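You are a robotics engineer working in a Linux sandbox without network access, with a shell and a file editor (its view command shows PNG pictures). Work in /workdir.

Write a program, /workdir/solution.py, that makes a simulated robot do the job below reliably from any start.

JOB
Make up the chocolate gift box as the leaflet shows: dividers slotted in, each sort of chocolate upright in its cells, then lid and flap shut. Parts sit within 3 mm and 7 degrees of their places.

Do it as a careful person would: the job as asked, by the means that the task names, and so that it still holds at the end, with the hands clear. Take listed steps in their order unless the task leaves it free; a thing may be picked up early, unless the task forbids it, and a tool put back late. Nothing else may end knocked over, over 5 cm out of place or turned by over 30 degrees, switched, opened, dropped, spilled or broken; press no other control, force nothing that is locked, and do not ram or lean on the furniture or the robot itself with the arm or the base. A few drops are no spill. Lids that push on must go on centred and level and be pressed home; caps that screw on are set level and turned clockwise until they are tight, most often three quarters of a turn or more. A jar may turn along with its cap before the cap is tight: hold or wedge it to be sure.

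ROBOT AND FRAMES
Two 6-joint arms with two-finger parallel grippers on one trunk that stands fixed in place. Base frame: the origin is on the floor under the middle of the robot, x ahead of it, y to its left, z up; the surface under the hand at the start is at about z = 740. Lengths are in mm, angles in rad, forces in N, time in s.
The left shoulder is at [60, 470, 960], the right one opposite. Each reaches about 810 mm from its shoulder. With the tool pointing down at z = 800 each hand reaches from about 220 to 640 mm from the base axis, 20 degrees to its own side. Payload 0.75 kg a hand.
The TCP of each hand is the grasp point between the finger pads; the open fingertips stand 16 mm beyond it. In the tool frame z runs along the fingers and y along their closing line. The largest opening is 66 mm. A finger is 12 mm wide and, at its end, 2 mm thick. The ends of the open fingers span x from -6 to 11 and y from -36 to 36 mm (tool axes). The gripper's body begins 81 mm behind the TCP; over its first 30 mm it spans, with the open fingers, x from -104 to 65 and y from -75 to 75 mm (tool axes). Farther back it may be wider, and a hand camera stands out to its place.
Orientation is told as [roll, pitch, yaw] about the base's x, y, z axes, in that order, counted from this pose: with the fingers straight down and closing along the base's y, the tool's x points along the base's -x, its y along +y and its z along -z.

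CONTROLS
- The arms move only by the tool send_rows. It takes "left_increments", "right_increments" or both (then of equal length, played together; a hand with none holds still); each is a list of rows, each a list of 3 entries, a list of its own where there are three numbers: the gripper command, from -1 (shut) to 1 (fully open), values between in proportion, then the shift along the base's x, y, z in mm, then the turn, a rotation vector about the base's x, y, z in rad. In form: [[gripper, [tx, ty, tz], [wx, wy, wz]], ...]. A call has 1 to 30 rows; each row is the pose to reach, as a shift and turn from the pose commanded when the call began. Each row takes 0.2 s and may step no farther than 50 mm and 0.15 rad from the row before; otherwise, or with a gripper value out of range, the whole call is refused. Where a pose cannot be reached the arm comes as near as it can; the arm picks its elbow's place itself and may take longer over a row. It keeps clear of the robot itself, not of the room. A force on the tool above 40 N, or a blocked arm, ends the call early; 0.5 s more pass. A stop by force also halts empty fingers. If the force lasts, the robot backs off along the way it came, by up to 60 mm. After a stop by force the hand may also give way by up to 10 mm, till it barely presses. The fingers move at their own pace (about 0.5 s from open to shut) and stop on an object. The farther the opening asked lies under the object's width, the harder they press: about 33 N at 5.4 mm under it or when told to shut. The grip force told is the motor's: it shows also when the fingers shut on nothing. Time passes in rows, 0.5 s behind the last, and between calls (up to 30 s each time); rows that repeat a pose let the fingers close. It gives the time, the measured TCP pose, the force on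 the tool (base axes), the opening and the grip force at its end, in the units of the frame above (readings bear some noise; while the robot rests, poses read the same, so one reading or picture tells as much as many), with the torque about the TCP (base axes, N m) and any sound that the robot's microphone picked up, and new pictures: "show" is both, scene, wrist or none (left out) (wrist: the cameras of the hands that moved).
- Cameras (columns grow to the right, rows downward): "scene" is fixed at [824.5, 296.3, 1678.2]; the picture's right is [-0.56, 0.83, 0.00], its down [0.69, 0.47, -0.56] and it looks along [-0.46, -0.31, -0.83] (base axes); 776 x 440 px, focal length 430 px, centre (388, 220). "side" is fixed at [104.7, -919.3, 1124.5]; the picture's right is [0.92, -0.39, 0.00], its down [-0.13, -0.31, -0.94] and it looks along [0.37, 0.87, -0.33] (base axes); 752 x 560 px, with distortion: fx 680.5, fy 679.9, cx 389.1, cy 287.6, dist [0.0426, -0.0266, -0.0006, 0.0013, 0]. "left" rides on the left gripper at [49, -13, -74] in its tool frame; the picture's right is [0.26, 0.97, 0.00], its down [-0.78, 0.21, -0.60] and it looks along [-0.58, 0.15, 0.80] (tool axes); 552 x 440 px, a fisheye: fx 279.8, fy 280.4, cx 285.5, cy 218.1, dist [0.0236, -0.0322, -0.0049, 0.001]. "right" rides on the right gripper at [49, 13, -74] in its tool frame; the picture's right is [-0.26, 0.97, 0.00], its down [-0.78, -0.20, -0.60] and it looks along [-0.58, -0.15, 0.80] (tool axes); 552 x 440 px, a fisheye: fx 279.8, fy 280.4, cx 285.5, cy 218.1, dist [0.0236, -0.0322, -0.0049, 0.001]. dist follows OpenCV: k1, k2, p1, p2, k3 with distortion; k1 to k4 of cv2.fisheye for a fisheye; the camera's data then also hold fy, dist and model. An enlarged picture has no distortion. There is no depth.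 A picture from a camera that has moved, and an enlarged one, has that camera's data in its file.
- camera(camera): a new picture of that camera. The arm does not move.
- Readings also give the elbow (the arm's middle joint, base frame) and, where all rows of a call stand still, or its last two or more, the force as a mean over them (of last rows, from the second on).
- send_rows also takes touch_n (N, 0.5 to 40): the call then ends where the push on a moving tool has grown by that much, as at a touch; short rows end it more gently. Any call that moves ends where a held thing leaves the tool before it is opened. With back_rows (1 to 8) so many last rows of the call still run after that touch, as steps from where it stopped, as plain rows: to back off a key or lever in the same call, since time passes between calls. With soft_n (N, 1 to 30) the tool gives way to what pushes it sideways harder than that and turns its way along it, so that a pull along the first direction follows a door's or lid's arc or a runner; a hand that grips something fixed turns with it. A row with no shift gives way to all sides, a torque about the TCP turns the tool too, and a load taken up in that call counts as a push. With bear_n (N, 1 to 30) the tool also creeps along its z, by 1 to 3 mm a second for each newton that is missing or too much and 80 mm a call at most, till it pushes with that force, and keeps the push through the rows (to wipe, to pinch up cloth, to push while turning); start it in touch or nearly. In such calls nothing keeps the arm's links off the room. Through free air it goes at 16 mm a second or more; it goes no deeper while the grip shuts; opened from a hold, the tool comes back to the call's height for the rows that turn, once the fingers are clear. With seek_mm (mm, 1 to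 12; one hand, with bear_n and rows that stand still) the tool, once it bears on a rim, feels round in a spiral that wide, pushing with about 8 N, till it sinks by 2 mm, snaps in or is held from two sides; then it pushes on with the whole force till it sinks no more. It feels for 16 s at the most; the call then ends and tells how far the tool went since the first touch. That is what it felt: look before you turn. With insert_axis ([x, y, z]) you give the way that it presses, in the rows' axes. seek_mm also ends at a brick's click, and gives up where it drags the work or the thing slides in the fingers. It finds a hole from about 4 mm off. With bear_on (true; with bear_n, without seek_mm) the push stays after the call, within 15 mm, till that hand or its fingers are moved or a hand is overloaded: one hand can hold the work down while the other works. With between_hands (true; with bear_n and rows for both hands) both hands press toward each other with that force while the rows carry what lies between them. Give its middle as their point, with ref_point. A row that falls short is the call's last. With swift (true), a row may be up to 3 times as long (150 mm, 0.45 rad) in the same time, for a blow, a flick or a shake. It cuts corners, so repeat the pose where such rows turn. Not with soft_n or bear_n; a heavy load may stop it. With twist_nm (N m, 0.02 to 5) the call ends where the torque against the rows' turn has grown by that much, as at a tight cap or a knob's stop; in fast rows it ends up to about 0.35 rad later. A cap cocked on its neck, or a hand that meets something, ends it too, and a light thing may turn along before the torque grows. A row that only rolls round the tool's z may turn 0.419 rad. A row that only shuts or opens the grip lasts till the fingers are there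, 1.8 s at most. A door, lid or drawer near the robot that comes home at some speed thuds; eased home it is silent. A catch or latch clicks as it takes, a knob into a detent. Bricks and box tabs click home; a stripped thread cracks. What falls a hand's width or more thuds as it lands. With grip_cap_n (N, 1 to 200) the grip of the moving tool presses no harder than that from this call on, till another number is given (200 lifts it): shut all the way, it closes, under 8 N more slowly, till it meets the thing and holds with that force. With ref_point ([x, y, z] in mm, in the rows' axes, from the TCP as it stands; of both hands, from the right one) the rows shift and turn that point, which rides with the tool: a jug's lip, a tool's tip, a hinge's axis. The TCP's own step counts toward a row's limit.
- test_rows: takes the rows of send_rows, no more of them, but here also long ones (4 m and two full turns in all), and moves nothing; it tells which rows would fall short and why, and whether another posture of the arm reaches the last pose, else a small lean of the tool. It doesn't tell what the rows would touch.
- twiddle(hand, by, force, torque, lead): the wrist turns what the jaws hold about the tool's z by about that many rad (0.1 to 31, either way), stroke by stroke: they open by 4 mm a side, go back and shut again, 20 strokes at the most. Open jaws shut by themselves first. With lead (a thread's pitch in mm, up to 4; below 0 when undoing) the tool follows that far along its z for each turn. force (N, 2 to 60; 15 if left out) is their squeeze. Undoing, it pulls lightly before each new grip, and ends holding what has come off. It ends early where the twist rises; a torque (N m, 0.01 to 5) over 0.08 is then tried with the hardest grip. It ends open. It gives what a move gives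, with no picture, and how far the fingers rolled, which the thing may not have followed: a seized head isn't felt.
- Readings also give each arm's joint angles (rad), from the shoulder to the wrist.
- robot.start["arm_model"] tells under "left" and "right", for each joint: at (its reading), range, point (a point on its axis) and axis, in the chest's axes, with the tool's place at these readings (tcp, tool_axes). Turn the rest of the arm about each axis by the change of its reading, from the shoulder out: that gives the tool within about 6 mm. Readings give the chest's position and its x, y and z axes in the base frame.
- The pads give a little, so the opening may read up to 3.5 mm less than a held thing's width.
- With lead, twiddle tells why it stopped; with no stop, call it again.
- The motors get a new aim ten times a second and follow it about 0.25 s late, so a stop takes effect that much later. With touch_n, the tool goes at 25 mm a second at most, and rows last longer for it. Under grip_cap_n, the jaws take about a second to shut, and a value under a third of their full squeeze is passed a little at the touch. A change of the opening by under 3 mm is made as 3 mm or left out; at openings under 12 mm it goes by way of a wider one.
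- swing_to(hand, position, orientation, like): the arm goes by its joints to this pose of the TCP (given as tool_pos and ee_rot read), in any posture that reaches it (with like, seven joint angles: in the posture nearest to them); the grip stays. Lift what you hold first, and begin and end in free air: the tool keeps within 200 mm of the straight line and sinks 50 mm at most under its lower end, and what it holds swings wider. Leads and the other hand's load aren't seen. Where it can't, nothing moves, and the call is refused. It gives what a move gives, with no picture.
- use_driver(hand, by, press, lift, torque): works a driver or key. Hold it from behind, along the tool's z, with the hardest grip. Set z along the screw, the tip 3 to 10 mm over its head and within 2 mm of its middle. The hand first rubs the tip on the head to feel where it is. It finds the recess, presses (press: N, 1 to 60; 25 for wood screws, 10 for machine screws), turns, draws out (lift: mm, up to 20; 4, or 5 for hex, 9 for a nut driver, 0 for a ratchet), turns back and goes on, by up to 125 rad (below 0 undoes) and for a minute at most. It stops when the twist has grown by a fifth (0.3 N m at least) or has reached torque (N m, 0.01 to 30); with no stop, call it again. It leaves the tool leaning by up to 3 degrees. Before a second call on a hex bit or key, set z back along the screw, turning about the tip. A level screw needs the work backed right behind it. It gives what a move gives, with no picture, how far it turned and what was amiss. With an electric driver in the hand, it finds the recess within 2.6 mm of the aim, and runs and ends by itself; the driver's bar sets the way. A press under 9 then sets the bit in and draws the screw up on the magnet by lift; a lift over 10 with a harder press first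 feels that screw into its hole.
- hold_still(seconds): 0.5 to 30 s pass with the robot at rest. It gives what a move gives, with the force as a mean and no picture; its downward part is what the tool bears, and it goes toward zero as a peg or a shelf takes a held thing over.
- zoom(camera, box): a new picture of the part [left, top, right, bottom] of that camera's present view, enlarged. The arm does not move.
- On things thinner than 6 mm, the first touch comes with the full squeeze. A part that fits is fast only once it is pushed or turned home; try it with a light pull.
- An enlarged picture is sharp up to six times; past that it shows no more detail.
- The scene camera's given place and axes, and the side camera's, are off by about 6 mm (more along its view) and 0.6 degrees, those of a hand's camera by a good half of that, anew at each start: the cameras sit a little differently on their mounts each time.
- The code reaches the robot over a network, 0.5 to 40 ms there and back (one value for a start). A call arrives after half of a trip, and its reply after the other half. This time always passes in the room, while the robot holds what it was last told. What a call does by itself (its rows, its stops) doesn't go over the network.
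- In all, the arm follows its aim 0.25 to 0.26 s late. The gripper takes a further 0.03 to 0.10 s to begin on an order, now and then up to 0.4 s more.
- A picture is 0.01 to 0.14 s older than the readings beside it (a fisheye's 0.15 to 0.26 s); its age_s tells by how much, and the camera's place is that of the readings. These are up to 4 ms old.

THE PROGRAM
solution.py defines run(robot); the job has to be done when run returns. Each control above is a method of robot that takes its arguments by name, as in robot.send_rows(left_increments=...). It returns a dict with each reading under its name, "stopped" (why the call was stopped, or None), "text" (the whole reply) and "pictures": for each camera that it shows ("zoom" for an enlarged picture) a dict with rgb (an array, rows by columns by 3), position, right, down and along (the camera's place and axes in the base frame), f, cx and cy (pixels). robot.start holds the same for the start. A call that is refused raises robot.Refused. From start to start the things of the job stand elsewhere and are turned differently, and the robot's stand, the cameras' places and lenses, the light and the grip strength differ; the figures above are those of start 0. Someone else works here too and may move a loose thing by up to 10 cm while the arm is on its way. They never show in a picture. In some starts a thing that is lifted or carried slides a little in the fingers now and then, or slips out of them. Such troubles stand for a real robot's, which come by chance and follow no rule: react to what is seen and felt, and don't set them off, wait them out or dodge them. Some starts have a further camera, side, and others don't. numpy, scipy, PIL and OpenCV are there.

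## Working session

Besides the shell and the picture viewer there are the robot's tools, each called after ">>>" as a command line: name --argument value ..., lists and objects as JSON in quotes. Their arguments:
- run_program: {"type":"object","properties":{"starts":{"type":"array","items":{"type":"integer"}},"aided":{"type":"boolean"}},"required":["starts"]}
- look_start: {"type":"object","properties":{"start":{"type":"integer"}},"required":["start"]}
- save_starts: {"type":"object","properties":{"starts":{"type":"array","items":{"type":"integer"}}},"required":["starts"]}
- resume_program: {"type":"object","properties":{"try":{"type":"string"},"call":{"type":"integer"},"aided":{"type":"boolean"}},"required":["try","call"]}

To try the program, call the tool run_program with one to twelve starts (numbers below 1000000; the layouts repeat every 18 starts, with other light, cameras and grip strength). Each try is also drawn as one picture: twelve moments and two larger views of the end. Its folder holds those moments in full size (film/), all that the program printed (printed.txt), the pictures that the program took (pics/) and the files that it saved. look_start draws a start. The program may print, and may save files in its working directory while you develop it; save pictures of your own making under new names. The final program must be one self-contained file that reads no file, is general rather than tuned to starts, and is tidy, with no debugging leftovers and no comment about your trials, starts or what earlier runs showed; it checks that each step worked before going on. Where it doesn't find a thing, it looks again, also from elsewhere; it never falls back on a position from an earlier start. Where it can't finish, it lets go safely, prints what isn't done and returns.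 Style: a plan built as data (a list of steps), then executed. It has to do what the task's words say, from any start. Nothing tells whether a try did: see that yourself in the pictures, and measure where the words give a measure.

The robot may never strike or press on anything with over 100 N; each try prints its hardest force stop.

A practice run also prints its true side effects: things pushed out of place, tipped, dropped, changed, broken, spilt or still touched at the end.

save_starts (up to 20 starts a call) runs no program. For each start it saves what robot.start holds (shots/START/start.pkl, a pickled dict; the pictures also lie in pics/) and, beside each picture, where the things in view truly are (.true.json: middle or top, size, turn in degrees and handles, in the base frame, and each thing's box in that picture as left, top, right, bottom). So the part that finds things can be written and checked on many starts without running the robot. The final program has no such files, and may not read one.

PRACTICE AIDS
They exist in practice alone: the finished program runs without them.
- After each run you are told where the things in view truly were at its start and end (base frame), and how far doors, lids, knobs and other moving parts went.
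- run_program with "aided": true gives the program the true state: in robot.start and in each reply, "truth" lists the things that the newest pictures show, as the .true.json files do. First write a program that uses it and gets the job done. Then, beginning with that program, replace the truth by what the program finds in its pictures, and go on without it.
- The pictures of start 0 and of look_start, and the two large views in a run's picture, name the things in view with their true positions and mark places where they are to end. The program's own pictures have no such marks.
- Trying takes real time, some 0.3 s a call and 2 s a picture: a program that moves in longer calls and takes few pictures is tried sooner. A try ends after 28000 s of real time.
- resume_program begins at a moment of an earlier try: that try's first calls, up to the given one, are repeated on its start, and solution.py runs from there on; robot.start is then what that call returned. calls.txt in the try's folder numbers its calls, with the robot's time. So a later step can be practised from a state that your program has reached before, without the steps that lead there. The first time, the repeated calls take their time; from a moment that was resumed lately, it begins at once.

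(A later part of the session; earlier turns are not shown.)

```bash
cd /workdir && cat src/d_solids.py src/e_choc.py src/f_hand.py
```

```text
# ------------------------------------------------------------------ the box and its dividers

BLUE, PLAIN, GOLD = 1, 0, -1


@dataclass
class Solid:
    """Blocks (low and high corner), the tone of their faces along x, y and z, and points on edges."""
    blocks: np.ndarray
    tones: np.ndarray
    points: np.ndarray
    directions: np.ndarray

    def cast(self, pose, rays):
        """Distance along each camera ray, and the tone that it meets."""
        eye, rays = inv(pose)[:3, 3], rays @ pose[:3, :3]
        crossings = (self.blocks - eye)[None] / np.where(abs(rays) < 1e-9, 1e-9, rays)[:, None, None]
        entries = crossings.min(2)
        near, far = entries.max(2), crossings.max(2).min(2)
        near = np.where((far >= near) & (near > 0), near, np.inf)
        rows, block = np.arange(len(rays)), near.argmin(1)
        tone = self.tones[block, entries[rows, block].argmax(1)]
        return near[rows, block], np.where(np.isfinite(near[rows, block]), tone, PLAIN)


def solid(blocks, tones, outlines, spacing=4.0):
    points, directions = [], []
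    for outline in outlines:
        for a, b in zip(np.array(outline, float), np.array(outline[1:], float)):
            count = max(2, int(norm(b - a) / spacing))
            points += [a + (b - a) * (k + 1) / (count + 1) for k in range(count)]
            directions += [unit(b - a)] * count
    return Solid(np.array(blocks, float), np.array([np.broadcast_to(tone, 3) for tone in tones]),
                 np.array(points), np.array(directions))


def ring(x, y, wide, low, high):
    """The four blocks of a rectangular frame."""
    return [[[-x, -y, low], [x, wide - y, high]], [[-x, y - wide, low], [x, y, high]],
            [[-x, -y, low], [wide - x, y, high]], [[x - wide, -y, low], [x, y, high]]]


def loop(x, y, z):
    return [[x, y, z], [x, -y, z], [-x, -y, z], [-x, y, z], [x, y, z]]


# The box's frame: origin on the table, x along its length, y toward the hinge.
HALF_X, HALF_Y, RIM, WALL, LINER_TOP, FLOOR, PITCH = 87.0, 66.65, 34.6, 3.0, 25.8, 3.8, 40.8
BOX = solid(ring(HALF_X, HALF_Y, WALL, 0, RIM) + ring(HALF_X - WALL, HALF_Y - WALL, 3.2, 0, LINER_TOP)
            + [[[WALL - HALF_X, WALL - HALF_Y, 0], [HALF_X - WALL, HALF_Y - WALL, FLOOR]]],
            [BLUE] * 4 + [PLAIN] * 5,
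            [loop(HALF_X, HALF_Y, RIM)[:4], loop(HALF_X, HALF_Y, 0), loop(HALF_X - WALL, HALF_Y - WALL, RIM),
             loop(HALF_X - WALL, HALF_Y - WALL, LINER_TOP)]
            + [[[x, y, 0], [x, y, RIM]] for x, y, _ in loop(HALF_X, HALF_Y, 0)[:4]])
LID = solid(ring(HALF_X, HALF_Y, 9.0, 0, 3.4), [(PLAIN, PLAIN, BLUE)] * 4,
            [loop(x, y, z) for x, y in ((HALF_X, HALF_Y), (HALF_X - 9, HALF_Y - 9)) for z in (0, 3.4)], 8.0)
FLAP = solid([[[-86, -31, 0], [86, 0, 2.5]]], [BLUE],
             [[[-86, 0, z], [-86, -31, z], [86, -31, z], [86, 0, z]] for z in (0, 2.5)], 8.0)
LID_OPEN, FLAP_SHUT = 2.09, np.pi / 2


def lid_pose(angle):
    return nudge([0, HALF_Y, RIM + 0.4, -angle, 0, 0]) @ flat(0, -HALF_Y, 0)


def flap_pose(lid_angle, angle):
    return lid_pose(lid_angle) @ nudge([0, -HALF_Y, 1.5, angle, 0, 0])


def solid_edges(view, model, pose, reach, beside=()):
    """Finds a solid's visible edges between different tones; beside lists other (solid, pose) pairs.

    Within a short reach any change of colour counts: that is more exact, and gold looks pale at a glancing angle.
    """
    def cast(rays):
        distances, tones = np.transpose([other.cast(where, rays) for other, where in ((model, pose), *beside)],
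                                        (1, 0, 2))
        return distances.min(0).clip(0, 1e4), tones[distances.argmin(0), np.arange(len(rays))]

    seen = carry(pose, model.points)
    pixels = view.pixel(seen)
    normals = unit(view.pixel(carry(pose, model.points + 0.1 * model.directions)) - pixels)[:, ::-1] * [1, -1]
    keep = np.flatnonzero((seen[:, 2] > 15) & view.clear(pixels))
    keep = keep[cast(seen[keep])[0] > 1 - 0.4 / seen[keep, 2]]
    points, pixels, normals = model.points[keep], pixels[keep], normals[keep]
    jump, step = np.subtract(cast(view.ray(pixels + 1.2 * normals)), cast(view.ray(pixels - 1.2 * normals)))
    shown, image = step != 0, view.gilt if GOLD in model.tones else view.tone
    if reach <= FINE_REACH:
        shown, image = shown | (abs(jump) > 4) & (GOLD in model.tones), view.colour
    return find_edges(view, image, points[shown], pixels[shown],
                      (normals * np.where(step < 0, -1, 1)[:, None])[shown], reach, 0.09)


def divider_solid(half, notches, notches_up):
    """A divider, with its origin in the middle of its lower edge and x along it."""
    mouth, back = (DIVIDER_HIGH, 0.0) if notches_up else (0.0, DIVIDER_HIGH)
    middle = DIVIDER_HIGH / 2
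    ends = [-half] + [x + side * 1.6 for x in notches for side in (-1, 1)] + [half]
    teeth = list(zip(ends[::2], ends[1::2]))
    blocks = [np.sort([[a, -SKIN, z], [b, SKIN, middle]], 0)
              for a, b, z in [(-half, half, back)] + [(a, b, mouth) for a, b in teeth]]
    profile = [(x, z) for a, b in teeth for x, z in ((a, middle), (a, mouth), (b, mouth), (b, middle))]
    profile = [(-half, back)] + profile[1:-1] + [(half, back), (-half, back)]
    return solid(blocks, [(PLAIN, GOLD, PLAIN)] * len(blocks),
                 [[[x, y, z] for x, z in profile] for y in (-SKIN, SKIN)], 3.5)


DIVIDER_HIGH, SKIN = 22.0, 1.35         # height, and half the thickness
DIVIDER_HALF = {"long": 83.5, "short": 63.1}
DIVIDERS = {"long": divider_solid(DIVIDER_HALF["long"], (-PITCH, 0, PITCH), True),
            "short": divider_solid(DIVIDER_HALF["short"], (-PITCH / 2, PITCH / 2), False)}
SLOTS = ([("long", flat(0, y * PITCH, FLOOR)) for y in (0.5, -0.5)]
         + [("short", flat(x * PITCH, 0, FLOOR, np.pi / 2)) for x in (1, 0, -1)])
# The leaflet's pattern, seen from above with the hinge at the top.
PATTERN = [["foil", "star", "nut", "star"],
           ["nut", "foil", "foil", "nut"],
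           ["star", "nut", "star", "foil"]]
CELLS = [(sort, np.array([(column - 1.5) * PITCH, (1 - row) * PITCH, FLOOR]))
         for row, sorts in enumerate(PATTERN) for column, sort in enumerate(sorts)]


def all_edges(view, parts, reach, count=None):
    """Edges of the first so many (solid, pose) pairs, where the others don't cover them."""
    return [solid_edges(view, model, pose, reach, parts[:k] + parts[k + 1:])
            for k, (model, pose) in enumerate(parts[:count])]


def share_agreeing(found, poses):
    return sum(edges.agreeing(pose) for edges, pose in zip(found, poses)) / max(sum(e.expected for e in found), 40)


def box_guesses(view, around, within):
    """The likeliest poses of the open box, from the picture's blue parts."""
    blue = ((view.tone > 0.33) & (view.hidden == 0)).astype(np.uint8)
    scale = view.focal / max(view.pose[2, 3] - TABLE, 150)
    near = np.exp(-0.5 * (cv2.distanceTransform(1 - blue, cv2.DIST_L2, 3) / (7 * scale)) ** 2)
    likely = np.where(view.hidden > 0, 0.35, near).astype(np.float32)
    likely[[0, -1]] = likely[:, [0, -1]] = 0.25
    unlikely = cv2.GaussianBlur(blue.astype(np.float32), (0, 0), 3 * scale)
    rim = solid([], [], [loop(HALF_X - 2, HALF_Y - 2, RIM - 3)], 20).points
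    flap = [[x, -16, 0] for x in range(-75, 76, 25)]
    painted = np.vstack([rim, carry(lid_pose(LID_OPEN), rim * [1, 1, 0]), carry(flap_pose(LID_OPEN, 0), flap)])
    middle = np.array([[x, y, 0] for x in (-50, -17, 17, 50) for y in (-30, 0, 30)])
    bare = np.vstack([middle + 25 * UP, carry(lid_pose(LID_OPEN), middle),
                      solid([], [], [loop(HALF_X + 22, HALF_Y + 22, 15)[:4]], 45).points])
    steps = np.arange(-within, within + 1, 9.0)
    places = np.array([[around[0] + x, around[1] + y, TABLE] for x, y in product(steps, steps)])
    best = []
    for yaw in np.radians(np.arange(0, 360, 6)):
        score = sum(weight * sample(image, view.spot(places[:, None] + points @ about(2, yaw).T)).mean(1)
                    for weight, image, points in ((1, likely, painted), (-0.8, unlikely, bare)))
        best.append((score.max(), flat(*places[score.argmax()], yaw)))
    scores = np.array([score for score, _ in best])
    peaks = np.flatnonzero(scores >= ndimage.maximum_filter1d(scores, 7, mode="wrap"))
    return [best[k][1] for k in sorted(peaks, key=lambda k: -scores[k])[:3]]


# ------------------------------------------------------------------ chocolates

HEIGHT = {"foil": 27.0, "star": 25.0, "nut": 24.0}
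CUP_RADIUS, CUP_TOP, BODY_RADIUS = 13.5, 10.5, 12.25
CIRCLE = np.stack([np.cos(np.arange(24) * np.pi / 12), np.sin(np.arange(24) * np.pi / 12)], 1)


def lathed(*profile):
    return np.array([[*(radius * way), z] for radius, z in profile for way in CIRCLE])


# Each sort as convex pieces from the bottom up: (colour, corners).
CUP = ("cocoa", lathed((12.6, 0), (14.2, CUP_TOP)))
PIECES = {"foil": [CUP, ("red", lathed((12.7, CUP_TOP), (12.7, 21), (10, 26)))],
          "star": [CUP, ("cream", lathed((13.1, CUP_TOP), (12.7, 22), (11.3, 24.5))),
                   ("star", lathed((4.5, 25)))],
          "nut": [CUP, ("cocoa", lathed((13.2, CUP_TOP), (13.2, 19), (9, 21.5), (4, 22.5))),
                  ("orange", lathed((3.5, 22.5), (2.6, 24), (1, 25)))]}
SOLE = lathed((10.5, 0))
POSTURES = ([np.eye(3), about(0, np.pi)]
            + [about(2, yaw) @ about(1, np.pi / 2) for yaw in np.radians(np.arange(0, 360, 22.5))])


@dataclass(eq=False)
class Chocolate:
    """The pose has its origin under the cup and z toward the top."""
    sort: str
    pose: np.ndarray

    @property
    def middle(self):
        return carry(self.pose, [0, 0, HEIGHT[self.sort] / 2])

    @property
    def axis(self):
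        return self.pose[:3, 2]


def resting(sort, posture, place):
    """The pose of a chocolate that rests in this posture with its middle over a point of its support."""
    half = HEIGHT[sort] / 2
    return frame(posture, place + UP * (half if abs(posture[2, 2]) > 0.7 else CUP_RADIUS) - half * posture[:, 2])


def chocolate_hull(sort, margin=0.5):
    return lathed((CUP_RADIUS + margin, -margin), (CUP_RADIUS + margin, HEIGHT[sort] + margin))


def layers(sort, pose):
    """A chocolate's pieces from the back to the front, for a pose in the camera's frame."""
    height = inv(pose)[2, 3]
    cup, body, *garnish = PIECES[sort]
    if height > CUP_TOP + 8:
        return [cup, body] + garnish * int(height > 45 or sort == "nut")
    return garnish * (sort == "nut") + [body, cup] + [(sort + " sole", SOLE)] * int(height < -8)


def colour_evidence(view):
    """For each colour of a chocolate, how much each pixel speaks for it rather than for the background."""
    red, dark = ramp(view.ruddy, 0.85, 1.15), ramp(view.light, 0.62, 0.48)
    cocoa = ramp(view.ruddy + 0.1 * dark, 0.32, 0.46) * (1 - red)
    bright = ramp(view.light, 0.42, 0.55) * (1 - cocoa) * (1 - red)
    cream = bright * ramp(view.yellow + 0.4 * ramp(view.light, 0.85, 1.05) ** 2, 0.13, 0.25) * ramp(view.yellow, 0.8, 0.55)
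    orange = ramp(view.light, 0.48, 0.6) * ramp(view.yellow, 0.45, 0.65) * ramp(view.ruddy, 0.7, 0.5)
    maps = {"cocoa": 1.8 * cocoa + 0.8 * red - 0.8, "red": 2.2 * red + 0.8 * cocoa - 1,
            "cream": 0.9 * cream - 0.3 - 0.6 * np.maximum(cocoa, red), "orange": 5 * orange - 1.5, "star": 3 * cocoa - 0.5,
            "foil sole": 1.5 * np.maximum(cocoa, red) - 0.6, "star sole": cream + 0.3 * cocoa - 0.2,
            "around": -np.maximum(cocoa, red)}
    maps["nut sole"] = maps["cocoa"]
    return {colour: (image * (view.hidden == 0)).astype(np.float32) for colour, image in maps.items()}


def painted(view, sort, pose, size, to_patch):
    """Masks of the colours that a chocolate shows in a patch of the picture."""
    labels, pieces = np.zeros((size, size), np.uint8), layers(sort, pose)
    for number, (_, corners) in enumerate(pieces, 1):
        pixels = 16 * to_patch(view.pixel(carry(pose, corners)))
        cv2.fillConvexPoly(labels, cv2.convexHull(pixels.astype(np.int32)), number, shift=4)
    inside = (labels > 0).astype(np.float32)
    around = cv2.dilate(inside, np.ones((9, 9))) - cv2.dilate(inside, np.ones((3, 3)))
    return [("around", around)] + [(colour, inside * (labels == number)) for number, (colour, _) in enumerate(pieces, 1)]


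def match_chocolate(view, evidence, guesses, within):
    """Slides each guess over the picture; returns (score, chocolate) pairs, the best first. A fair score is 0.5."""
    seen = carry(inv(view.pose), guesses[0].middle)
    way = unit(seen)
    across = unit(np.cross([0, 1, 0], way))
    axes = np.stack([across, np.cross(way, across)])
    pixel = view.pixel(seen)
    stretch = (view.pixel(seen + axes) - pixel)                     # pixels for each mm across the view
    steps = np.arange(-24 - within, 24.5 + within)
    grid = pixel + np.stack(np.meshgrid(steps, steps), -1) @ stretch
    patches = {colour: sample(image, grid) * view.clear(grid) for colour, image in evidence.items()}
    to_patch = lambda pixels: (pixels - pixel) @ inv(stretch) + 24
    matches = []
    for guess in guesses:
        masks = painted(view, guess.sort, inv(view.pose) @ guess.pose, 49, to_patch)
        scores = sum(cv2.matchTemplate(patches[colour], mask, cv2.TM_CCORR) for colour, mask in masks) / 600
        shift = (np.array(np.unravel_index(scores.argmax(), scores.shape))[::-1] - within) @ axes @ view.pose[:3, :3].T
        sight = guess.middle + shift - view.pose[:3, 3]
        level = shift - sight * shift[2] / min(sight[2], -0.3 * norm(sight))
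        matches.append((scores.max(), Chocolate(guess.sort, shifted(guess.pose, level))))
    return sorted(matches, key=lambda match: -match[0])


def chocolate_edges(view, sort, pose, reach):
    """The outlines of a chocolate's pieces, where a picture shows them."""
    spacing = max(1.5, 0.8 * view.focal / pose[2, 3])
    images = {"cocoa": ramp(view.ruddy, 0.6, 0.15), "red": ramp(view.ruddy, 1.3, 0.5),
              "cream": np.dstack([view.light, view.chroma]), "orange": 2 * ramp(view.light, 0.8, 0.3)}
    pieces = [piece for piece in layers(sort, pose) if piece[0] in images]
    hulls = [cv2.convexHull(view.pixel(carry(pose, corners)).astype(np.float32)) for _, corners in pieces]
    found = []
    for k, (colour, corners) in enumerate(pieces):
        points, pixels, normals = outline(view, pose, corners, spacing)
        over = [np.array([cv2.pointPolygonTest(hull, tuple(pixel), True) > -1 for pixel in pixels]) for hull in hulls]
        shown = view.clear(pixels) & ~np.any(over[k + 1:], 0)
        image = images[colour]
        for behind in range(k):
            if colour == "cocoa":
                inner = shown & over[behind]
                shown &= ~inner
                if pieces[behind][0] in ("red", "cream"):
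                    image_behind = -images["red"] if pieces[behind][0] == "red" else image
                    found.append(find_edges(view, image_behind, points[inner], pixels[inner], normals[inner], reach, 0.1))
        found.append(find_edges(view, image, points[shown], pixels[shown], normals[shown], reach, 0.06))
    return Edges(view, *(np.vstack([getattr(edges, name) for edges in found]) for name in ("points", "pixels", "normals")),
                 sum(edges.expected for edges in found))


def fit_chocolate(view, guess, spread, axes=np.eye(3)):
    """Fits a chocolate's outlines. Spread: how far it may be off along and about the axes."""
    def moved(x):
        return frame(turn(axes @ x[3:]), guess.middle + axes @ x[:3]) @ shifted(guess.pose, -guess.middle)

    scale = view.focal / norm(guess.middle - view.pose[:3, 3])
    x, _, found = fit(lambda x: [inv(view.pose) @ moved(x)],
                      lambda poses, reach: [chocolate_edges(view, guess.sort, poses[0], reach)],
                      spread, narrowing(max(2.5 * scale, 4))[:-1])
    return Chocolate(guess.sort, moved(x)), share_agreeing(found, [inv(view.pose) @ moved(x)])


def rest_guesses(places):
    return [Chocolate(sort, resting(sort, posture, place)) for place in places for sort in HEIGHT for posture in POSTURES]


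def identify(view, places, within):
    """The chocolate that a close picture shows near one of these points of support, or None."""
    evidence = colour_evidence(view)
    matches = match_chocolate(view, evidence, rest_guesses(places), within)
    rivals = []
    for score, each in matches:
        if score > max(0.15, matches[0][0] - 0.3) and len(rivals) < 5 and not any(
                each.sort == rival.sort and each.axis @ rival.axis > 0.6 for rival in rivals):
            rivals.append(each)
    best, most = None, 0.9
    for each in rivals:
        each, share = fit_chocolate(view, each, [5, 5, 8, 0.06, 0.06, 0.3 if abs(each.axis[2]) < 0.7 else 0.01])
        merit = match_chocolate(view, evidence, [each], 1)[0][0] + share
        if share > 0.45 and merit > most:
            best, most = each, merit
    return best


def chocolate_marks(view, evidence):
    """Points of the table near which a picture shows chocolate colours."""
    plan = view.plan(TABLE + 20)
    x, y, _ = np.moveaxis(plan, -1, 0)
    scale = view.focal / np.maximum(carry(inv(view.pose), plan.reshape(-1, 3))[:, 2], 1).reshape(x.shape)
    marked = ((np.maximum(evidence["cocoa"], evidence["red"]) > 0.4) & (x > 190) & (x < 740) & (abs(y) < 600)
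              & (scale > 0.45))
    grid = np.zeros((400, 250), np.float32)
    np.add.at(grid, ((y[marked] / 3 + 200).astype(int), (x[marked] / 3).astype(int)), 1 / (9 * scale[marked] ** 2))
    grid = cv2.GaussianBlur(grid, (0, 0), 2.3)
    rows, columns = np.nonzero((grid > 0.06) & (grid >= ndimage.maximum_filter(grid, 7)))
    return [np.array([3 * column + 1.5, 3 * (row - 200) + 1.5, TABLE + 20]) for row, column in zip(rows, columns)]


# ------------------------------------------------------------------ hands

TIP = 16.0
# A finger's cross sections: z, then its span along x, then its span outward from the opening.
FINGER = np.array([[TIP, -5, 5, 0, 1.7], [-4, -12.1, 8.7, 2, 11.3], [-22, -17, 15, 3.5, 20],
                   [-42, -23, 21, 5, 32], [-80, -23, 21, 5, 30]])
# The rest of the gripper as balls (centre, radius): rail, camera, rear block, housing.
BODY = np.array([[x, y, -96, 16] for x in (-10, 10) for y in range(-62, 63, 31)]
                + [[58, -13, -86, 20], [58, 13, -86, 20], [35, 0, -105, 22], [-48, 0, -112, 22]]
                + [[x, y, z, 18] for x, z in ((-82, -112), (-108, -128), (-92, -145)) for y in (-9, 9)]
                + [[0, 0, z, 42] for z in (-140, -175, -210)], float)
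BODY_BLOCKS = np.array([[[-24, -75, -115], [24, 75, -80]], [[20, -28, -115], [76, 28, -70]],
                        [[-126, -26, -160], [-30, 26, -95]], [[-42, -42, -260], [42, 42, -115]]], float)
CLEAR_VIEW = unit([-0.12, 0, 1])        # the middle of what the camera sees past the fingers


def finger_corners(side, opening, sections):
    return np.array([[x, side * (opening / 2 + y), z] for z, x0, x1, y0, y1 in sections
                     for x in (x0, x1) for y in (y0, y1)])


def block_corners(block):
    return np.array(list(product(*block.T)))


def finger_balls(opening):
    balls = []
    for side, z in product((-1, 1), (16, 13, 10, 6, 2, -4, -12, -22, -36, -52)):
        x0, x1, y0, y1 = (np.interp(-z, -FINGER[:, 0], column) for column in FINGER.T[1:])
        radius = (y1 - y0) / 2
        balls += [[x, side * (opening / 2 + y0 + radius), z, radius]
                  for x in np.linspace(x0 + 0.7 * radius, x1 - 0.7 * radius, 3)]
    return np.array(balls)


def balls_along(lines, radius, spacing):
    points = solid([], [], lines, spacing).points
    return np.c_[np.vstack([points, *lines]), np.full(len(points) + sum(map(len, lines)), radius)]


def camera_pose(picture):
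    u, _, v = np.linalg.svd(np.stack([picture[axis] for axis in ("right", "down", "along")], 1))
    return frame(u @ v, picture["position"])


class Hand(Arm):
    """An arm with its gripper and camera."""

    def __init__(self, robot, name):
        super().__init__(robot, name)
        picture = robot.start["pictures"][name]
        self.lens = inv(self.read) @ camera_pose(picture)           # the camera in the tool
        self.fisheye = picture["f"], np.array([picture["cx"], picture["cy"]]), picture["rgb"].shape[1::-1]
        self.tint = np.zeros(2)                                     # the table's colour in this camera
        self.take(None)

    def take(self, thing, pose=None, balls=np.zeros((0, 4))):
        """Notes what the hand holds, its pose in the tool, and its shape as balls."""
        self.held, self.hold, self.held_balls = thing, pose, balls

    def balls(self, opening=None):
        load = [] if self.held is None else [np.c_[carry(self.hold, self.held_balls[:, :3]), self.held_balls[:, 3]]]
        return np.vstack([finger_balls(self.width if opening is None else opening), BODY, *load])

    def shapes(self):
        """The gripper as convex pieces, in the tool's frame."""
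        return ([finger_corners(side, self.width, FINGER[k:k + 2]) for side in (-1, 1) for k in range(len(FINGER) - 1)]
                + [block_corners(block) for block in BODY_BLOCKS])

    def look(self, points):
        """An enlarged picture that holds as much of these points as the camera sees."""
        seen = carry(inv(self.pose @ self.lens), points)
        window = np.clip(seen[:, :2] / np.maximum(seen[:, 2:], 1), [-1.05, -1.3], [1.05, 0.75])
        corners = np.array(list(product(*np.transpose([window.min(0) - 0.03, window.max(0) + 0.03]))))
        focal, centre, size = self.fisheye
        far = np.maximum(norm(corners, axis=1, keepdims=True), 1e-6)
        corners = (corners / far * np.arctan(far) * focal + centre).reshape(2, 2, 2)
        low, high = [corners[0, :, 0].max(), corners[:, 0, 1].max()], [corners[1, :, 0].min(), corners[:, 1, 1].min()]
        half = np.maximum(np.subtract(high, low) / 2, 30)
        middle = np.clip(np.add(low, high) / 2, half, size - half)
        reply = self.robot.zoom(camera=self.name, box=np.r_[middle - half, middle + half].round().tolist())
        view = View(reply["pictures"]["zoom"], self.pose @ self.lens, self.tint)
        for shape in self.shapes()[:9]:
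            view.hide(carry(inv(self.lens), shape))
        view.hidden = cv2.dilate(view.hidden, np.ones((5, 5), np.uint8))
        return view

    def find_lens(self):
        """Measures where the camera sits, from the outline of the open fingertips."""
        view = self.look(carry(self.pose, [[x, y, 10] for x in (-25, 25) for y in (-60, 60)]))

        def find(poses, reach):
            tips = [outline(view, poses[0], finger_corners(side, self.width, FINGER[:2])) for side in (-1, 1)]
            points, pixels, normals = map(np.vstack, zip(*tips))
            free = points[:, 2] > FINGER[1, 0] + 0.01
            return [find_edges(view, view.light, points[free], pixels[free], normals[free], reach, 0.06)]

        def place(x):
            return [inv(shifted(self.lens, x))]

        shift, _, found = fit(place, find, [5, 5, 5], [40, 30] + narrowing(25))
        if share_agreeing(found, place(shift)) < 0.6:
            raise Trouble(f"the {self.name} fingertips don't stand out in the picture")
        self.lens = shifted(self.lens, shift)

    def find_tint(self, view):
        """Measures the table's colour: it is the bluest thing around, the box apart."""
        x, y, _ = np.moveaxis(view.plan(TABLE), -1, 0)
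        around = (x > 220) & (x < 560) & (abs(y) < 400) & (view.hidden == 0) & (view.tone < 0.25) & (view.light > 0.55)
        bluest = around & (view.tone > np.percentile(view.tone[around], 70))
        self.tint = self.tint + np.median(view.chroma[bluest], 0)
```

```bash
cd /workdir && cat src/g_bench.py src/h_worker.py src/i_survey.py
```

```text
# ------------------------------------------------------------------ what is known of the table

BOARD_TOP = TABLE + 15
PLINTH = np.array([[-200, -700, TABLE], [200, 700, 836]])       # the robot's own base
LEAFLET_FOOT = 540.0


@dataclass(eq=False)
class Divider:
    kind: str
    pose: np.ndarray


@dataclass
class Bench:
    box: np.ndarray = None
    lid: float = LID_OPEN
    flap: float = 0.0
    seated: list = field(default_factory=list)          # numbers of the slots that hold a divider
    dividers: list = field(default_factory=list)        # those not in the box yet
    chocolates: list = field(default_factory=list)      # those not in their cells yet
    packed: dict = field(default_factory=dict)          # cell -> chocolate, posed in the box's frame
    boards: list = field(default_factory=list)          # tray and rack: (pose, half sizes)

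    def parts(self):
        """The box with its dividers, then lid and flap, in the box's frame."""
        return ([(BOX, np.eye(4))] + [(DIVIDERS[SLOTS[k][0]], SLOTS[k][1]) for k in self.seated]
                + [(LID, lid_pose(self.lid)), (FLAP, flap_pose(self.lid, self.flap))])

    def placed_chocolates(self):
        """Each chocolate with its pose in the base frame."""
        return ([(each, each.pose) for each in self.chocolates]
                + [(each, self.box @ each.pose) for each in self.packed.values()])

    def covers(self, box, eye, point):
        """The corners of those parts of the box, and of chocolates in it, that may hide a point from an eye."""
        shapes = []
        for model, pose in self.parts()[:-2]:
            ends = carry(inv(box @ pose), [eye, point])
            shapes += [carry(box @ pose, block_corners(block + [[-0.4], [0.4]])) for block in model.blocks
                       if not ((ends < block[0] - 8).all(0) | (ends > block[1] + 6).all(0)).any()]
        return shapes + [carry(box @ each.pose, chocolate_hull(each.sort)) for each in self.packed.values()
                         if norm(carry(box, each.middle) - eye) < norm(point - eye)]

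    def supports(self, point, doubt=0.0):
        """The heights of what may lie under a point that is known only so well: table, board or box."""
        tops = self.boards + [(shifted(self.box, FLOOR * UP), np.array([HALF_X, HALF_Y]))]
        outside = [(abs(carry(inv(pose), point)[:2]) - halves).max() for pose, halves in tops]
        return ([pose[2, 3] for (pose, _), far in zip(tops, outside) if far < doubt]
                + [TABLE] * int(min(outside) >= -doubt))

    def obstacles(self, without=()):
        """Blocks and cylinders: (pose, low and high corner, whether round)."""
        found = [(np.eye(4), PLINTH, False)]
        found += [(pose, np.array([[-x, -y, -15], [x, y, 0]]), False) for pose, (x, y) in self.boards]
        found += [(pose, np.array([[-CUP_RADIUS, -CUP_RADIUS, 0], [CUP_RADIUS, CUP_RADIUS, HEIGHT[each.sort]]]), True)
                  for each, pose in self.placed_chocolates() if each not in without]
        dividers = [(each.kind, each.pose) for each in self.dividers if each not in without]
        if self.box is None:
            found.append((np.eye(4), np.array([[200, -300, TABLE], [700, 450, TABLE + 195]]), False))
        elif "box" not in without:
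            dividers += [(SLOTS[k][0], self.box @ SLOTS[k][1]) for k in self.seated]
            found += [(self.box, block, False) for block in BOX.blocks if "walls" not in without]
            if "lid" not in without:
                found.append((self.box @ lid_pose(self.lid), np.array([[-HALF_X, -HALF_Y, 0], [HALF_X, HALF_Y, 4]]), False))
                found.append((self.box @ flap_pose(self.lid, self.flap), FLAP.blocks[0], False))
        return found + [(pose, np.array([[-DIVIDER_HALF[kind], -SKIN, 0], [DIVIDER_HALF[kind], SKIN, DIVIDER_HIGH]]), False)
                        for kind, pose in dividers]


def distances(obstacles, points, horizon=70.0):
    """The signed distance from each point to the nearest obstacle, up to the horizon."""
    nearest = np.full(len(points), horizon)
    for pose, block, is_round in obstacles:
        corners = carry(pose, block_corners(block))
        near = np.flatnonzero(((points > corners.min(0) - horizon) & (points < corners.max(0) + horizon)).all(1))
        local, half = abs(carry(inv(pose), points[near]) - block.mean(0)), np.ptp(block, axis=0) / 2
        over = np.stack([norm(local[:, :2], axis=1), local[:, 2]], 1) - half[1:] if is_round else local - half
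        nearest[near] = np.minimum(nearest[near], norm(np.maximum(over, 0), axis=1) + np.minimum(over.max(1), 0))
    return nearest


def clearance(obstacles, poses, balls, table=TABLE, foot=None):
    """For each tool pose, how far the balls stay from obstacles, table and leaflet."""
    centres = carry(poses, balls[:, :3])
    gaps = distances(obstacles, centres.reshape(-1, 3)).reshape(centres.shape[:2])
    foot = np.maximum(LEAFLET_FOOT, poses[:, :1, 3] + 35 if foot is None else foot)
    leaflet = 0.87 * (foot + 0.55 * (centres[..., 2] - TABLE) - centres[..., 0])
    return (np.minimum(np.minimum(gaps, leaflet), centres[..., 2] - table) - balls[:, 3]).min(1)


# ------------------------------------------------------------------ moving and looking

LOOKING_TURNS = np.array([tool_turn(yaw, pitch) for yaw in np.radians(np.arange(0, 360, 15))
                          for pitch in np.arange(-1.0, 1.01, 0.1)])


class Worker:
    """Both hands, and what they know of the table."""

    def __init__(self, robot):
        self.left, self.right = self.hands = Hand(robot, "left"), Hand(robot, "right")
        self.bench = Bench()

    def other(self, hand):
        return self.right if hand is self.left else self.left

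    def obstacles(self, hand, without=()):
        other = self.other(hand)
        wide = other.width / 2 + 32
        blocks = [] if "hand" in without else [*BODY_BLOCKS, np.array([[-23, -wide, -80], [21, wide, TIP]])]
        return self.bench.obstacles(without) + [(other.pose, block, False) for block in blocks]

    def rate(self, hand, poses, balls, without=(), least=2.0, ample=12.0):
        """The cost of tool poses: low with room for the joints and the gripper, endless without."""
        cost = np.full(len(poses), np.inf)
        q = hand.joints_for(poses)
        slack = np.minimum(q - JOINT_LOW, JOINT_HIGH - q)
        able = np.flatnonzero(slack.min(1) > 0)
        if len(able):
            gap = clearance(self.obstacles(hand, without), poses[able], balls)
            tight = np.maximum(1 - slack[able] / [0.2, 0.15, 0.4, 0.2, 0.2, 0.2], 0) ** 2
            cramped = np.maximum((ample - gap) / (ample - least), 0) ** 2
            cost[able] = np.where(gap >= least, 2 * tight.sum(1) + 3 * cramped + 0.1 * abs(q[able, 5]), np.inf)
        return cost

    def raised(self, hand, pose, height):
        """Joints for a pose lifted to a height, and drawn in as far as the arm's reach asks."""
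        pose = shifted(pose, UP * max(height - pose[2, 3], 0))
        wrist = pose[:3, 3] - HAND * pose[:3, 2] - hand.shoulder
        excess = max(norm(wrist[:2]) - np.sqrt(575 ** 2 - wrist[2] ** 2), 0)
        return np.clip(hand.joints_for(shifted(pose, -excess * unit(wrist * [1, 1, 0]))), JOINT_LOW, JOINT_HIGH)

    def travel(self, hand, goal, without=(), margin=14.0):
        """Takes the shortest of a few ways that keeps clear of everything known."""
        obstacles, balls, start = self.obstacles(hand, without), hand.balls(), hand.pose
        if hand.adrift and clearance(obstacles, start[None], balls)[0] > 10:
            hand.anchor()
        front = frame(tool_turn(-0.7 * hand.side), [270, 230 * hand.side, 0])
        routes = []
        for height, detour in product((0, 815, 850, 900, 960, 1010), (False, True)):
            stops = [self.raised(hand, pose, max(height, 850 * (pose is front)))
                     for pose in [start, front, goal][::2 - detour]]
            if detour:
                stops[1][5] = (stops[0][5] + stops[2][5]) / 2
            stops = [hand.joints] + stops * bool(height or detour) + [hand.joints_for(goal)]
            path = [stops[0]]
            for a, b in zip(stops, stops[1:]):
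                count = int(np.ceil(max(abs((b - a) * [5.5, 5.5, 4.5, 2.5, 2.5, 2]).max() * 4.2, 1)))
                path += [a + (b - a) * k / count for k in range(1, count + 1)] if abs(b - a).max() > 1e-3 else []
            routes.append(np.array(path))
        best, least = None, np.inf
        for path in sorted(routes, key=len):
            fine = np.vstack([path[:1]] + [a + (b - a) * [[1 / 3], [2 / 3], [1]] for a, b in zip(path, path[1:])])
            poses = hand.pose_at(fine)
            gaps = clearance(obstacles, poses, balls)
            run = np.r_[0, np.cumsum(norm(np.diff(poses[:, :3, 3], axis=0), axis=1))]
            short = (np.minimum(margin, np.minimum(gaps[0] + run / 8, gaps[-1] + (run[-1] - run) / 8)) - gaps).max()
            if short < least:
                best, least = path, short
            if least < 2:
                break
        if least > margin - 4:
            raise Trouble(f"the {hand.name} hand has no clear way")
        if len(best) > 1:
            hand.follow(best[1:])

    def backed_off(self, hand, pose, distance):
        """A pose drawn back along the fingers, or straight up where the arm can't do that."""
        back = pose @ flat(0, 0, -distance)
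        return back if hand.slack(back) > -0.02 else hand.pose_at(self.raised(hand, pose, pose[2, 3] + distance))

    def let_go(self, hand, opening, lift):
        hand.grip(opening, rows=5)
        hand.take(None)
        hand.move(shifted(hand.pose, 14 * UP), shifted(hand.pose, lift * UP), step=8)

    def park(self, hand):
        goal = frame(tool_turn(0.1 * hand.side), [300, 480 * hand.side, 940])
        if norm((hand.pose - goal)[:3, 3]) > 60:
            self.travel(hand, goal)

    def viewpoint(self, hand, point, distance, slant=0.0, azimuth=None, roll=0.0):
        """A tool pose that sees a point past the fingers, as near to the wanted direction as can be."""
        if azimuth is None:
            azimuth = np.arctan2(*(point - hand.shoulder)[1::-1])
        wanted = about(2, azimuth) @ about(1, -slant) @ -UP
        turns = np.tile(LOOKING_TURNS, (3, 1, 1))
        ranges = np.repeat([distance, distance * 1.2, distance * 1.5], len(LOOKING_TURNS))
        sights = turns @ CLEAR_VIEW
        poses = frame(turns, point - sights * ranges[:, None] - turns @ hand.lens[:3, 3])
        cost = (6 * np.arccos(np.clip(sights @ wanted, -1, 1)) + 3 * (ranges / distance - 1)
                + 0.8 * abs(wrap(hand.joints_for(poses)[:, 5] - roll)))
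        cost[hand.slack(poses) <= 0] = np.inf
        few = np.argsort(cost)[:150]
        cost = cost[few] + self.rate(hand, poses[few], hand.balls(), least=12, ample=30)
        if not np.isfinite(cost.min()):
            raise Trouble(f"the {hand.name} hand finds no place to look from")
        return poses[few[cost.argmin()]]

    def look(self, hand, points):
        view = hand.look(points)
        other = self.other(hand)
        for shape in other.shapes():
            middle = shape.mean(0)
            view.hide(carry(inv(view.pose) @ other.pose, shape + 4 * np.sign(shape - middle)))
        return view

    def look_down(self, hand, point, radius, distance, **direction):
        self.travel(hand, self.viewpoint(hand, np.array(point, float), distance, **direction))
        return self.look(hand, point + block_corners(np.array([[-radius, -radius, 0], [radius, radius, 0]])))

    # -------------------------------------------------------------- seeing the box

    def look_at_box(self, hand):
        reach = np.array([[-HALF_X - 14, -HALF_Y - 14, 0], [HALF_X + 14, HALF_Y + 14, RIM + 25]])
        return self.look(hand, carry(self.bench.box, block_corners(reach)))

    def fit_box(self, view, guess, off):
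        """The box's pose as this picture shows it, and the share of its edges that agree."""
        start = inv(view.pose) @ guess
        parts = self.bench.parts()
        view = view.without([carry(guess @ each.pose, chocolate_hull(each.sort, 1.5)) for each in self.bench.packed.values()]
                            + [carry(hand.pose @ hand.hold, chocolate_hull(hand.held.sort, 2))
                               for hand in self.hands if isinstance(hand.held, Chocolate)])
        rigid = len(parts) - 2 * (self.bench.lid > 0)

        def place(x):
            box = start @ nudge(x)
            return [box @ pose for _, pose in parts]

        def find(poses, reach):
            return all_edges(view, [(model, pose) for (model, _), pose in zip(parts, poses)], reach, rigid)

        x, _, found = fit(place, find, [off] * 3 + [off / 200] * 3, narrowing(off * view.focal / start[2, 3].clip(80)))
        dbg('      box', [(e.agreeing(p), e.expected) for e, p in zip(found, place(x))], x * [1, 1, 1, 57, 57, 57]) if BOXLOG else 0
        return guess @ nudge(x), min(share_agreeing(found[:k], place(x)) + bonus for k, bonus in ((1, 0.15), (rigid, 0)))

    def search_box(self, view, around, within):
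        fits = [self.fit_box(view, guess, 14) for guess in box_guesses(view, around, within)]
        return next((pose for pose, share in fits if share > 0.6), None)

    def see_box(self, view, off=6.0, guess=None):
        """The box's pose as the arm that took this picture has to aim for it."""
        guess = self.bench.box if guess is None else guess
        box, share = self.fit_box(view, guess, off)
        if share < 0.6:
            box, share = self.fit_box(view, guess, 3 * off)
        if share < 0.6:
            raise Trouble("the box isn't where it was")
        self.bench.box = levelled(box)
        return box

    def find_box(self):
        for hand, point in ((self.left, (420, 80)), (self.right, (400, 0)), (self.left, (330, 200)),
                            (self.right, (350, -150)), (self.left, (520, 150))):
            self.park(self.other(hand))
            view = self.look_down(hand, (*point, TABLE), 280, 320, slant=0.25)
            box = self.search_box(view, point, 200)
            if box is not None:
                self.bench.box = levelled(box)
                return
        raise Trouble("the box is nowhere to be seen")

    # -------------------------------------------------------------- calibration

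    def measure_fingers(self):
        for hand in self.hands:
            hand.anchor()
        for hand in self.hands:
            for x in (380, 450, 320):
                self.travel(hand, frame(tool_turn(0, -0.1), [x, 380 * hand.side, 980]))
                try:
                    hand.find_lens()
                    break
                except Trouble as trouble:
                    print(trouble)
            else:
                raise Trouble(f"the {hand.name} camera's place can't be measured")

    def calibrate(self):
        """Finds each joint's offset from views of the box in several postures."""
        sightings = []
        for hand in self.hands:
            self.park(self.other(hand))
            for slant, roll, distance in ((0.3, 0, 300), (0.1, 1.5, 240), (0.8, 0, 280), (0.2, -1.5, 240)):
                self.travel(hand, self.viewpoint(hand, self.bench.box[:3, 3], distance, slant, roll=roll))
                view = self.look(hand, self.bench.box[:3, 3] + block_corners(np.outer([-1, 1], [150, 150, 0])))
                if roll == 0 and slant < 0.5:
                    hand.find_tint(view)
                box, share = self.fit_box(view, self.bench.box, 14)
                box = box if share > 0.6 else self.search_box(view, self.bench.box[:3, 3], 110)
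                if box is not None:
                    sightings.append((hand, hand.joints, inv(hand.pose) @ box))
                    misses = self.fit_joints(sightings)
        if min(sum(seen is hand for seen, _, _ in sightings) for hand in self.hands) < 2 or misses.max() > 6:
            raise Trouble("the views of the box don't agree")

    def fit_joints(self, sightings):
        def misses(x):
            box = inv(flat(x[0], x[1], TABLE, x[2]))
            bias = dict(zip(self.hands, x[3:].reshape(2, 6)))
            return np.array([six_of(box @ forward(hand.shoulder, joints + bias[hand]) @ seen) / ([1.5] * 3 + [0.008] * 3)
                             for hand, joints, seen in sightings])

        start = np.r_[self.bench.box[:2, 3], yaw_of(self.bench.box), self.left.bias, self.right.bias]
        x = least_squares(lambda x: np.r_[misses(x).ravel(), x[3:] / 0.025], start, x_scale="jac").x
        self.bench.box = flat(x[0], x[1], TABLE, x[2])
        self.left.bias, self.right.bias = x[3:].reshape(2, 6)
        return abs(misses(x))


# ------------------------------------------------------------------ surveying the table

# Where to look: hand, point of the table, and slant from straight down.
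SURVEY = [("right", 330, -130, 0.25), ("right", 560, -130, 0.6), ("right", 560, -370, 0.55), ("right", 330, -370, 0.3),
          ("left", 440, 370, 0.6), ("left", 580, 330, 0.7), ("left", 540, 130, 0.6), ("left", 320, 160, 0.3)]
RAIL = solid([[[-60, -7, 0], [60, 7, 5.5]]], [PLAIN], [])


def patches(views, test, height, cell=2.0):
    """The connected patches of a level plane, as arrays of points, where the best view of them passes a test."""
    x, y = np.meshgrid(np.arange(205, 800, cell), np.arange(-640, 680, cell))
    points = np.stack([x, y, np.full_like(x, height)], -1)
    marked, nearest = np.zeros(x.shape, bool), np.full(x.shape, 560.0)
    for view in views:
        seen = carry(inv(view.pose), points.reshape(-1, 3)).reshape(points.shape)
        pixels, far = view.pixel(seen), norm(seen, axis=-1) ** 1.5 / np.sqrt(view.pose[2, 3] - height)
        better = view.clear(pixels) & (seen[..., 2] > 50) & (far < nearest)
        marked[better], nearest[better] = sample(test(view).astype(np.float32), pixels)[better] > 0.5, far[better]
    marked = ndimage.binary_opening(marked)
    labels, count = ndimage.label(ndimage.binary_dilation(marked, iterations=2))
    return [points[marked & (labels == label)] for label in range(1, count + 1)]


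def rectangle(points, side, cell=2.0):
    """The pose and half sizes of the rectangle whose sides run along so much of a patch, or None."""
    def profiles(yaw):
        local = (points - points.mean(0)) @ about(2, yaw)
        return [np.histogram(local[:, axis], bins)[0] * cell / 2 for axis in (0, 1)]

    bins = np.arange(-400, 401, 2 * cell)
    yaw = max(np.radians(np.arange(0.5, 90, 1.0)),
              key=lambda yaw: sum(((profile[2:] - profile[:-2]) ** 2).sum() for profile in profiles(yaw)))
    filled = [np.flatnonzero(profile > side) for profile in profiles(yaw)]
    if min(map(len, filled)) == 0:
        return None
    low, high = np.transpose([bins[[where[0], where[-1] + 1]] for where in filled])
    return flat(*points.mean(0), yaw) @ flat(*(low + high) / 2, 0), (high - low) / 2


def find_boards(views):
    def is_wood(view):
        return (view.yellow > np.maximum(0.16, view.ruddy + 0.04)) & (abs(view.ruddy - 0.25) < 0.15) & (view.light > 0.45)

    wood = [patch for patch in patches(views, is_wood, BOARD_TOP) if len(patch) > 120]
    halves = [[patch for patch in wood if side * (patch[:, 1].mean() - 100) > 0 and patch[:, 0].min() < 700]
              for side in (-1, 1)]
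    boards = [rectangle(np.vstack(half), 90) for half in halves if half]
    return [board for board in boards if board is not None]


def fit_divider(view, divider, off):
    """A standing divider's pose as this picture shows it, and the share of its edges that agree."""
    start = inv(view.pose) @ divider.pose
    x, _, found = fit(lambda x: [start @ nudge(x)],
                      lambda poses, reach: [solid_edges(view, DIVIDERS[divider.kind], poses[0], reach, [(RAIL, poses[0])])],
                      [off, off, off, 0.02, 0.03, off / 120], narrowing(off * view.focal / start[2, 3].clip(80)))
    return divider.pose @ nudge(x), share_agreeing(found, [start @ nudge(x)])


def find_dividers(bench, view):
    """Standing dividers whose gold faces this picture shows."""
    dividers = []
    for patch in patches([view], lambda view: (view.yellow > 0.95) & (view.ruddy < 0.36), BOARD_TOP + 12):
        middle, sizes, angle = cv2.minAreaRect(patch[:, :2].astype(np.float32))
        kind = min(DIVIDER_HALF, key=lambda kind: abs(2 * DIVIDER_HALF[kind] - max(sizes)))
        guess = flat(*middle, bench.supports(patch.mean(0))[0], np.radians(angle + 90 * (sizes[1] > sizes[0])))
        ends = carry(guess, [[side * (max(sizes) / 2 + 8), 0, 16] for side in (-1, 1)])
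        if abs(2 * DIVIDER_HALF[kind] - max(sizes)) < 18 and len(patch) > 100 and view.clear(view.spot(ends)).all():
            pose, share = fit_divider(view, Divider(kind, guess), 6)
            if share > 0.45:
                dividers.append(Divider(kind, pose))
    return dividers


def find_chocolates(bench, views):
    """Loose chocolates, the surest first."""
    sightings = []
    for view in views:
        evidence = colour_evidence(view)
        for mark in chocolate_marks(view, evidence):
            places = [np.r_[view.ground(view.spot(mark), top + 14)[:2], top] for top in bench.supports(mark, 6)]
            score, each = match_chocolate(view, evidence, rest_guesses(places), 12)[0]
            sight = each.middle - view.pose[:3, 3]
            whole = view.clear(view.spot(carry(each.pose, chocolate_hull(each.sort)))).mean()
            around = sample(view.light, view.spot(lathed((25, 0)) + places[0]))
            if score > 0.25 and whole > 0.6 and np.median(around) > 0.45 and unit(sight)[2] < -0.5:
                sightings.append((min(score, 0.6) * whole * sight[2] ** 2 / norm(sight) ** 3, view, each))
    found = []
    for _, view, each in sorted(sightings, key=lambda sighting: -sighting[0]):
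        if all(norm((each.middle - other.middle)[:2]) > (20 if view is seen_in else 26) for seen_in, other in found):
            found.append((view, each))
    return [each for _, each in found]


def survey(work, stops=SURVEY, offset=(0, 0)):
    """Looks over the table, and notes the boards, the dividers and the chocolates that are still loose."""
    bench, views, dividers = work.bench, [], []
    for name, x, y, slant in stops:
        hand = getattr(work, name)
        work.park(work.other(hand))
        view = work.look_down(hand, (x + offset[0], y + offset[1], TABLE), 180, 330, slant=slant, azimuth=0)
        view.hide(carry(inv(view.pose) @ bench.box, block_corners(np.array([[-93, -73, 0], [93, 73, RIM]]))))
        views.append(view)
    bench.boards = bench.boards or find_boards(views)
    for view in views:
        dividers += [new for new in find_dividers(bench, view)
                     if all(norm(new.pose[:2, 3] - old.pose[:2, 3]) > 22 for old in dividers)]
    bench.dividers = dividers
    bench.chocolates = find_chocolates(bench, views)[:len(CELLS) - len(bench.packed)]
```

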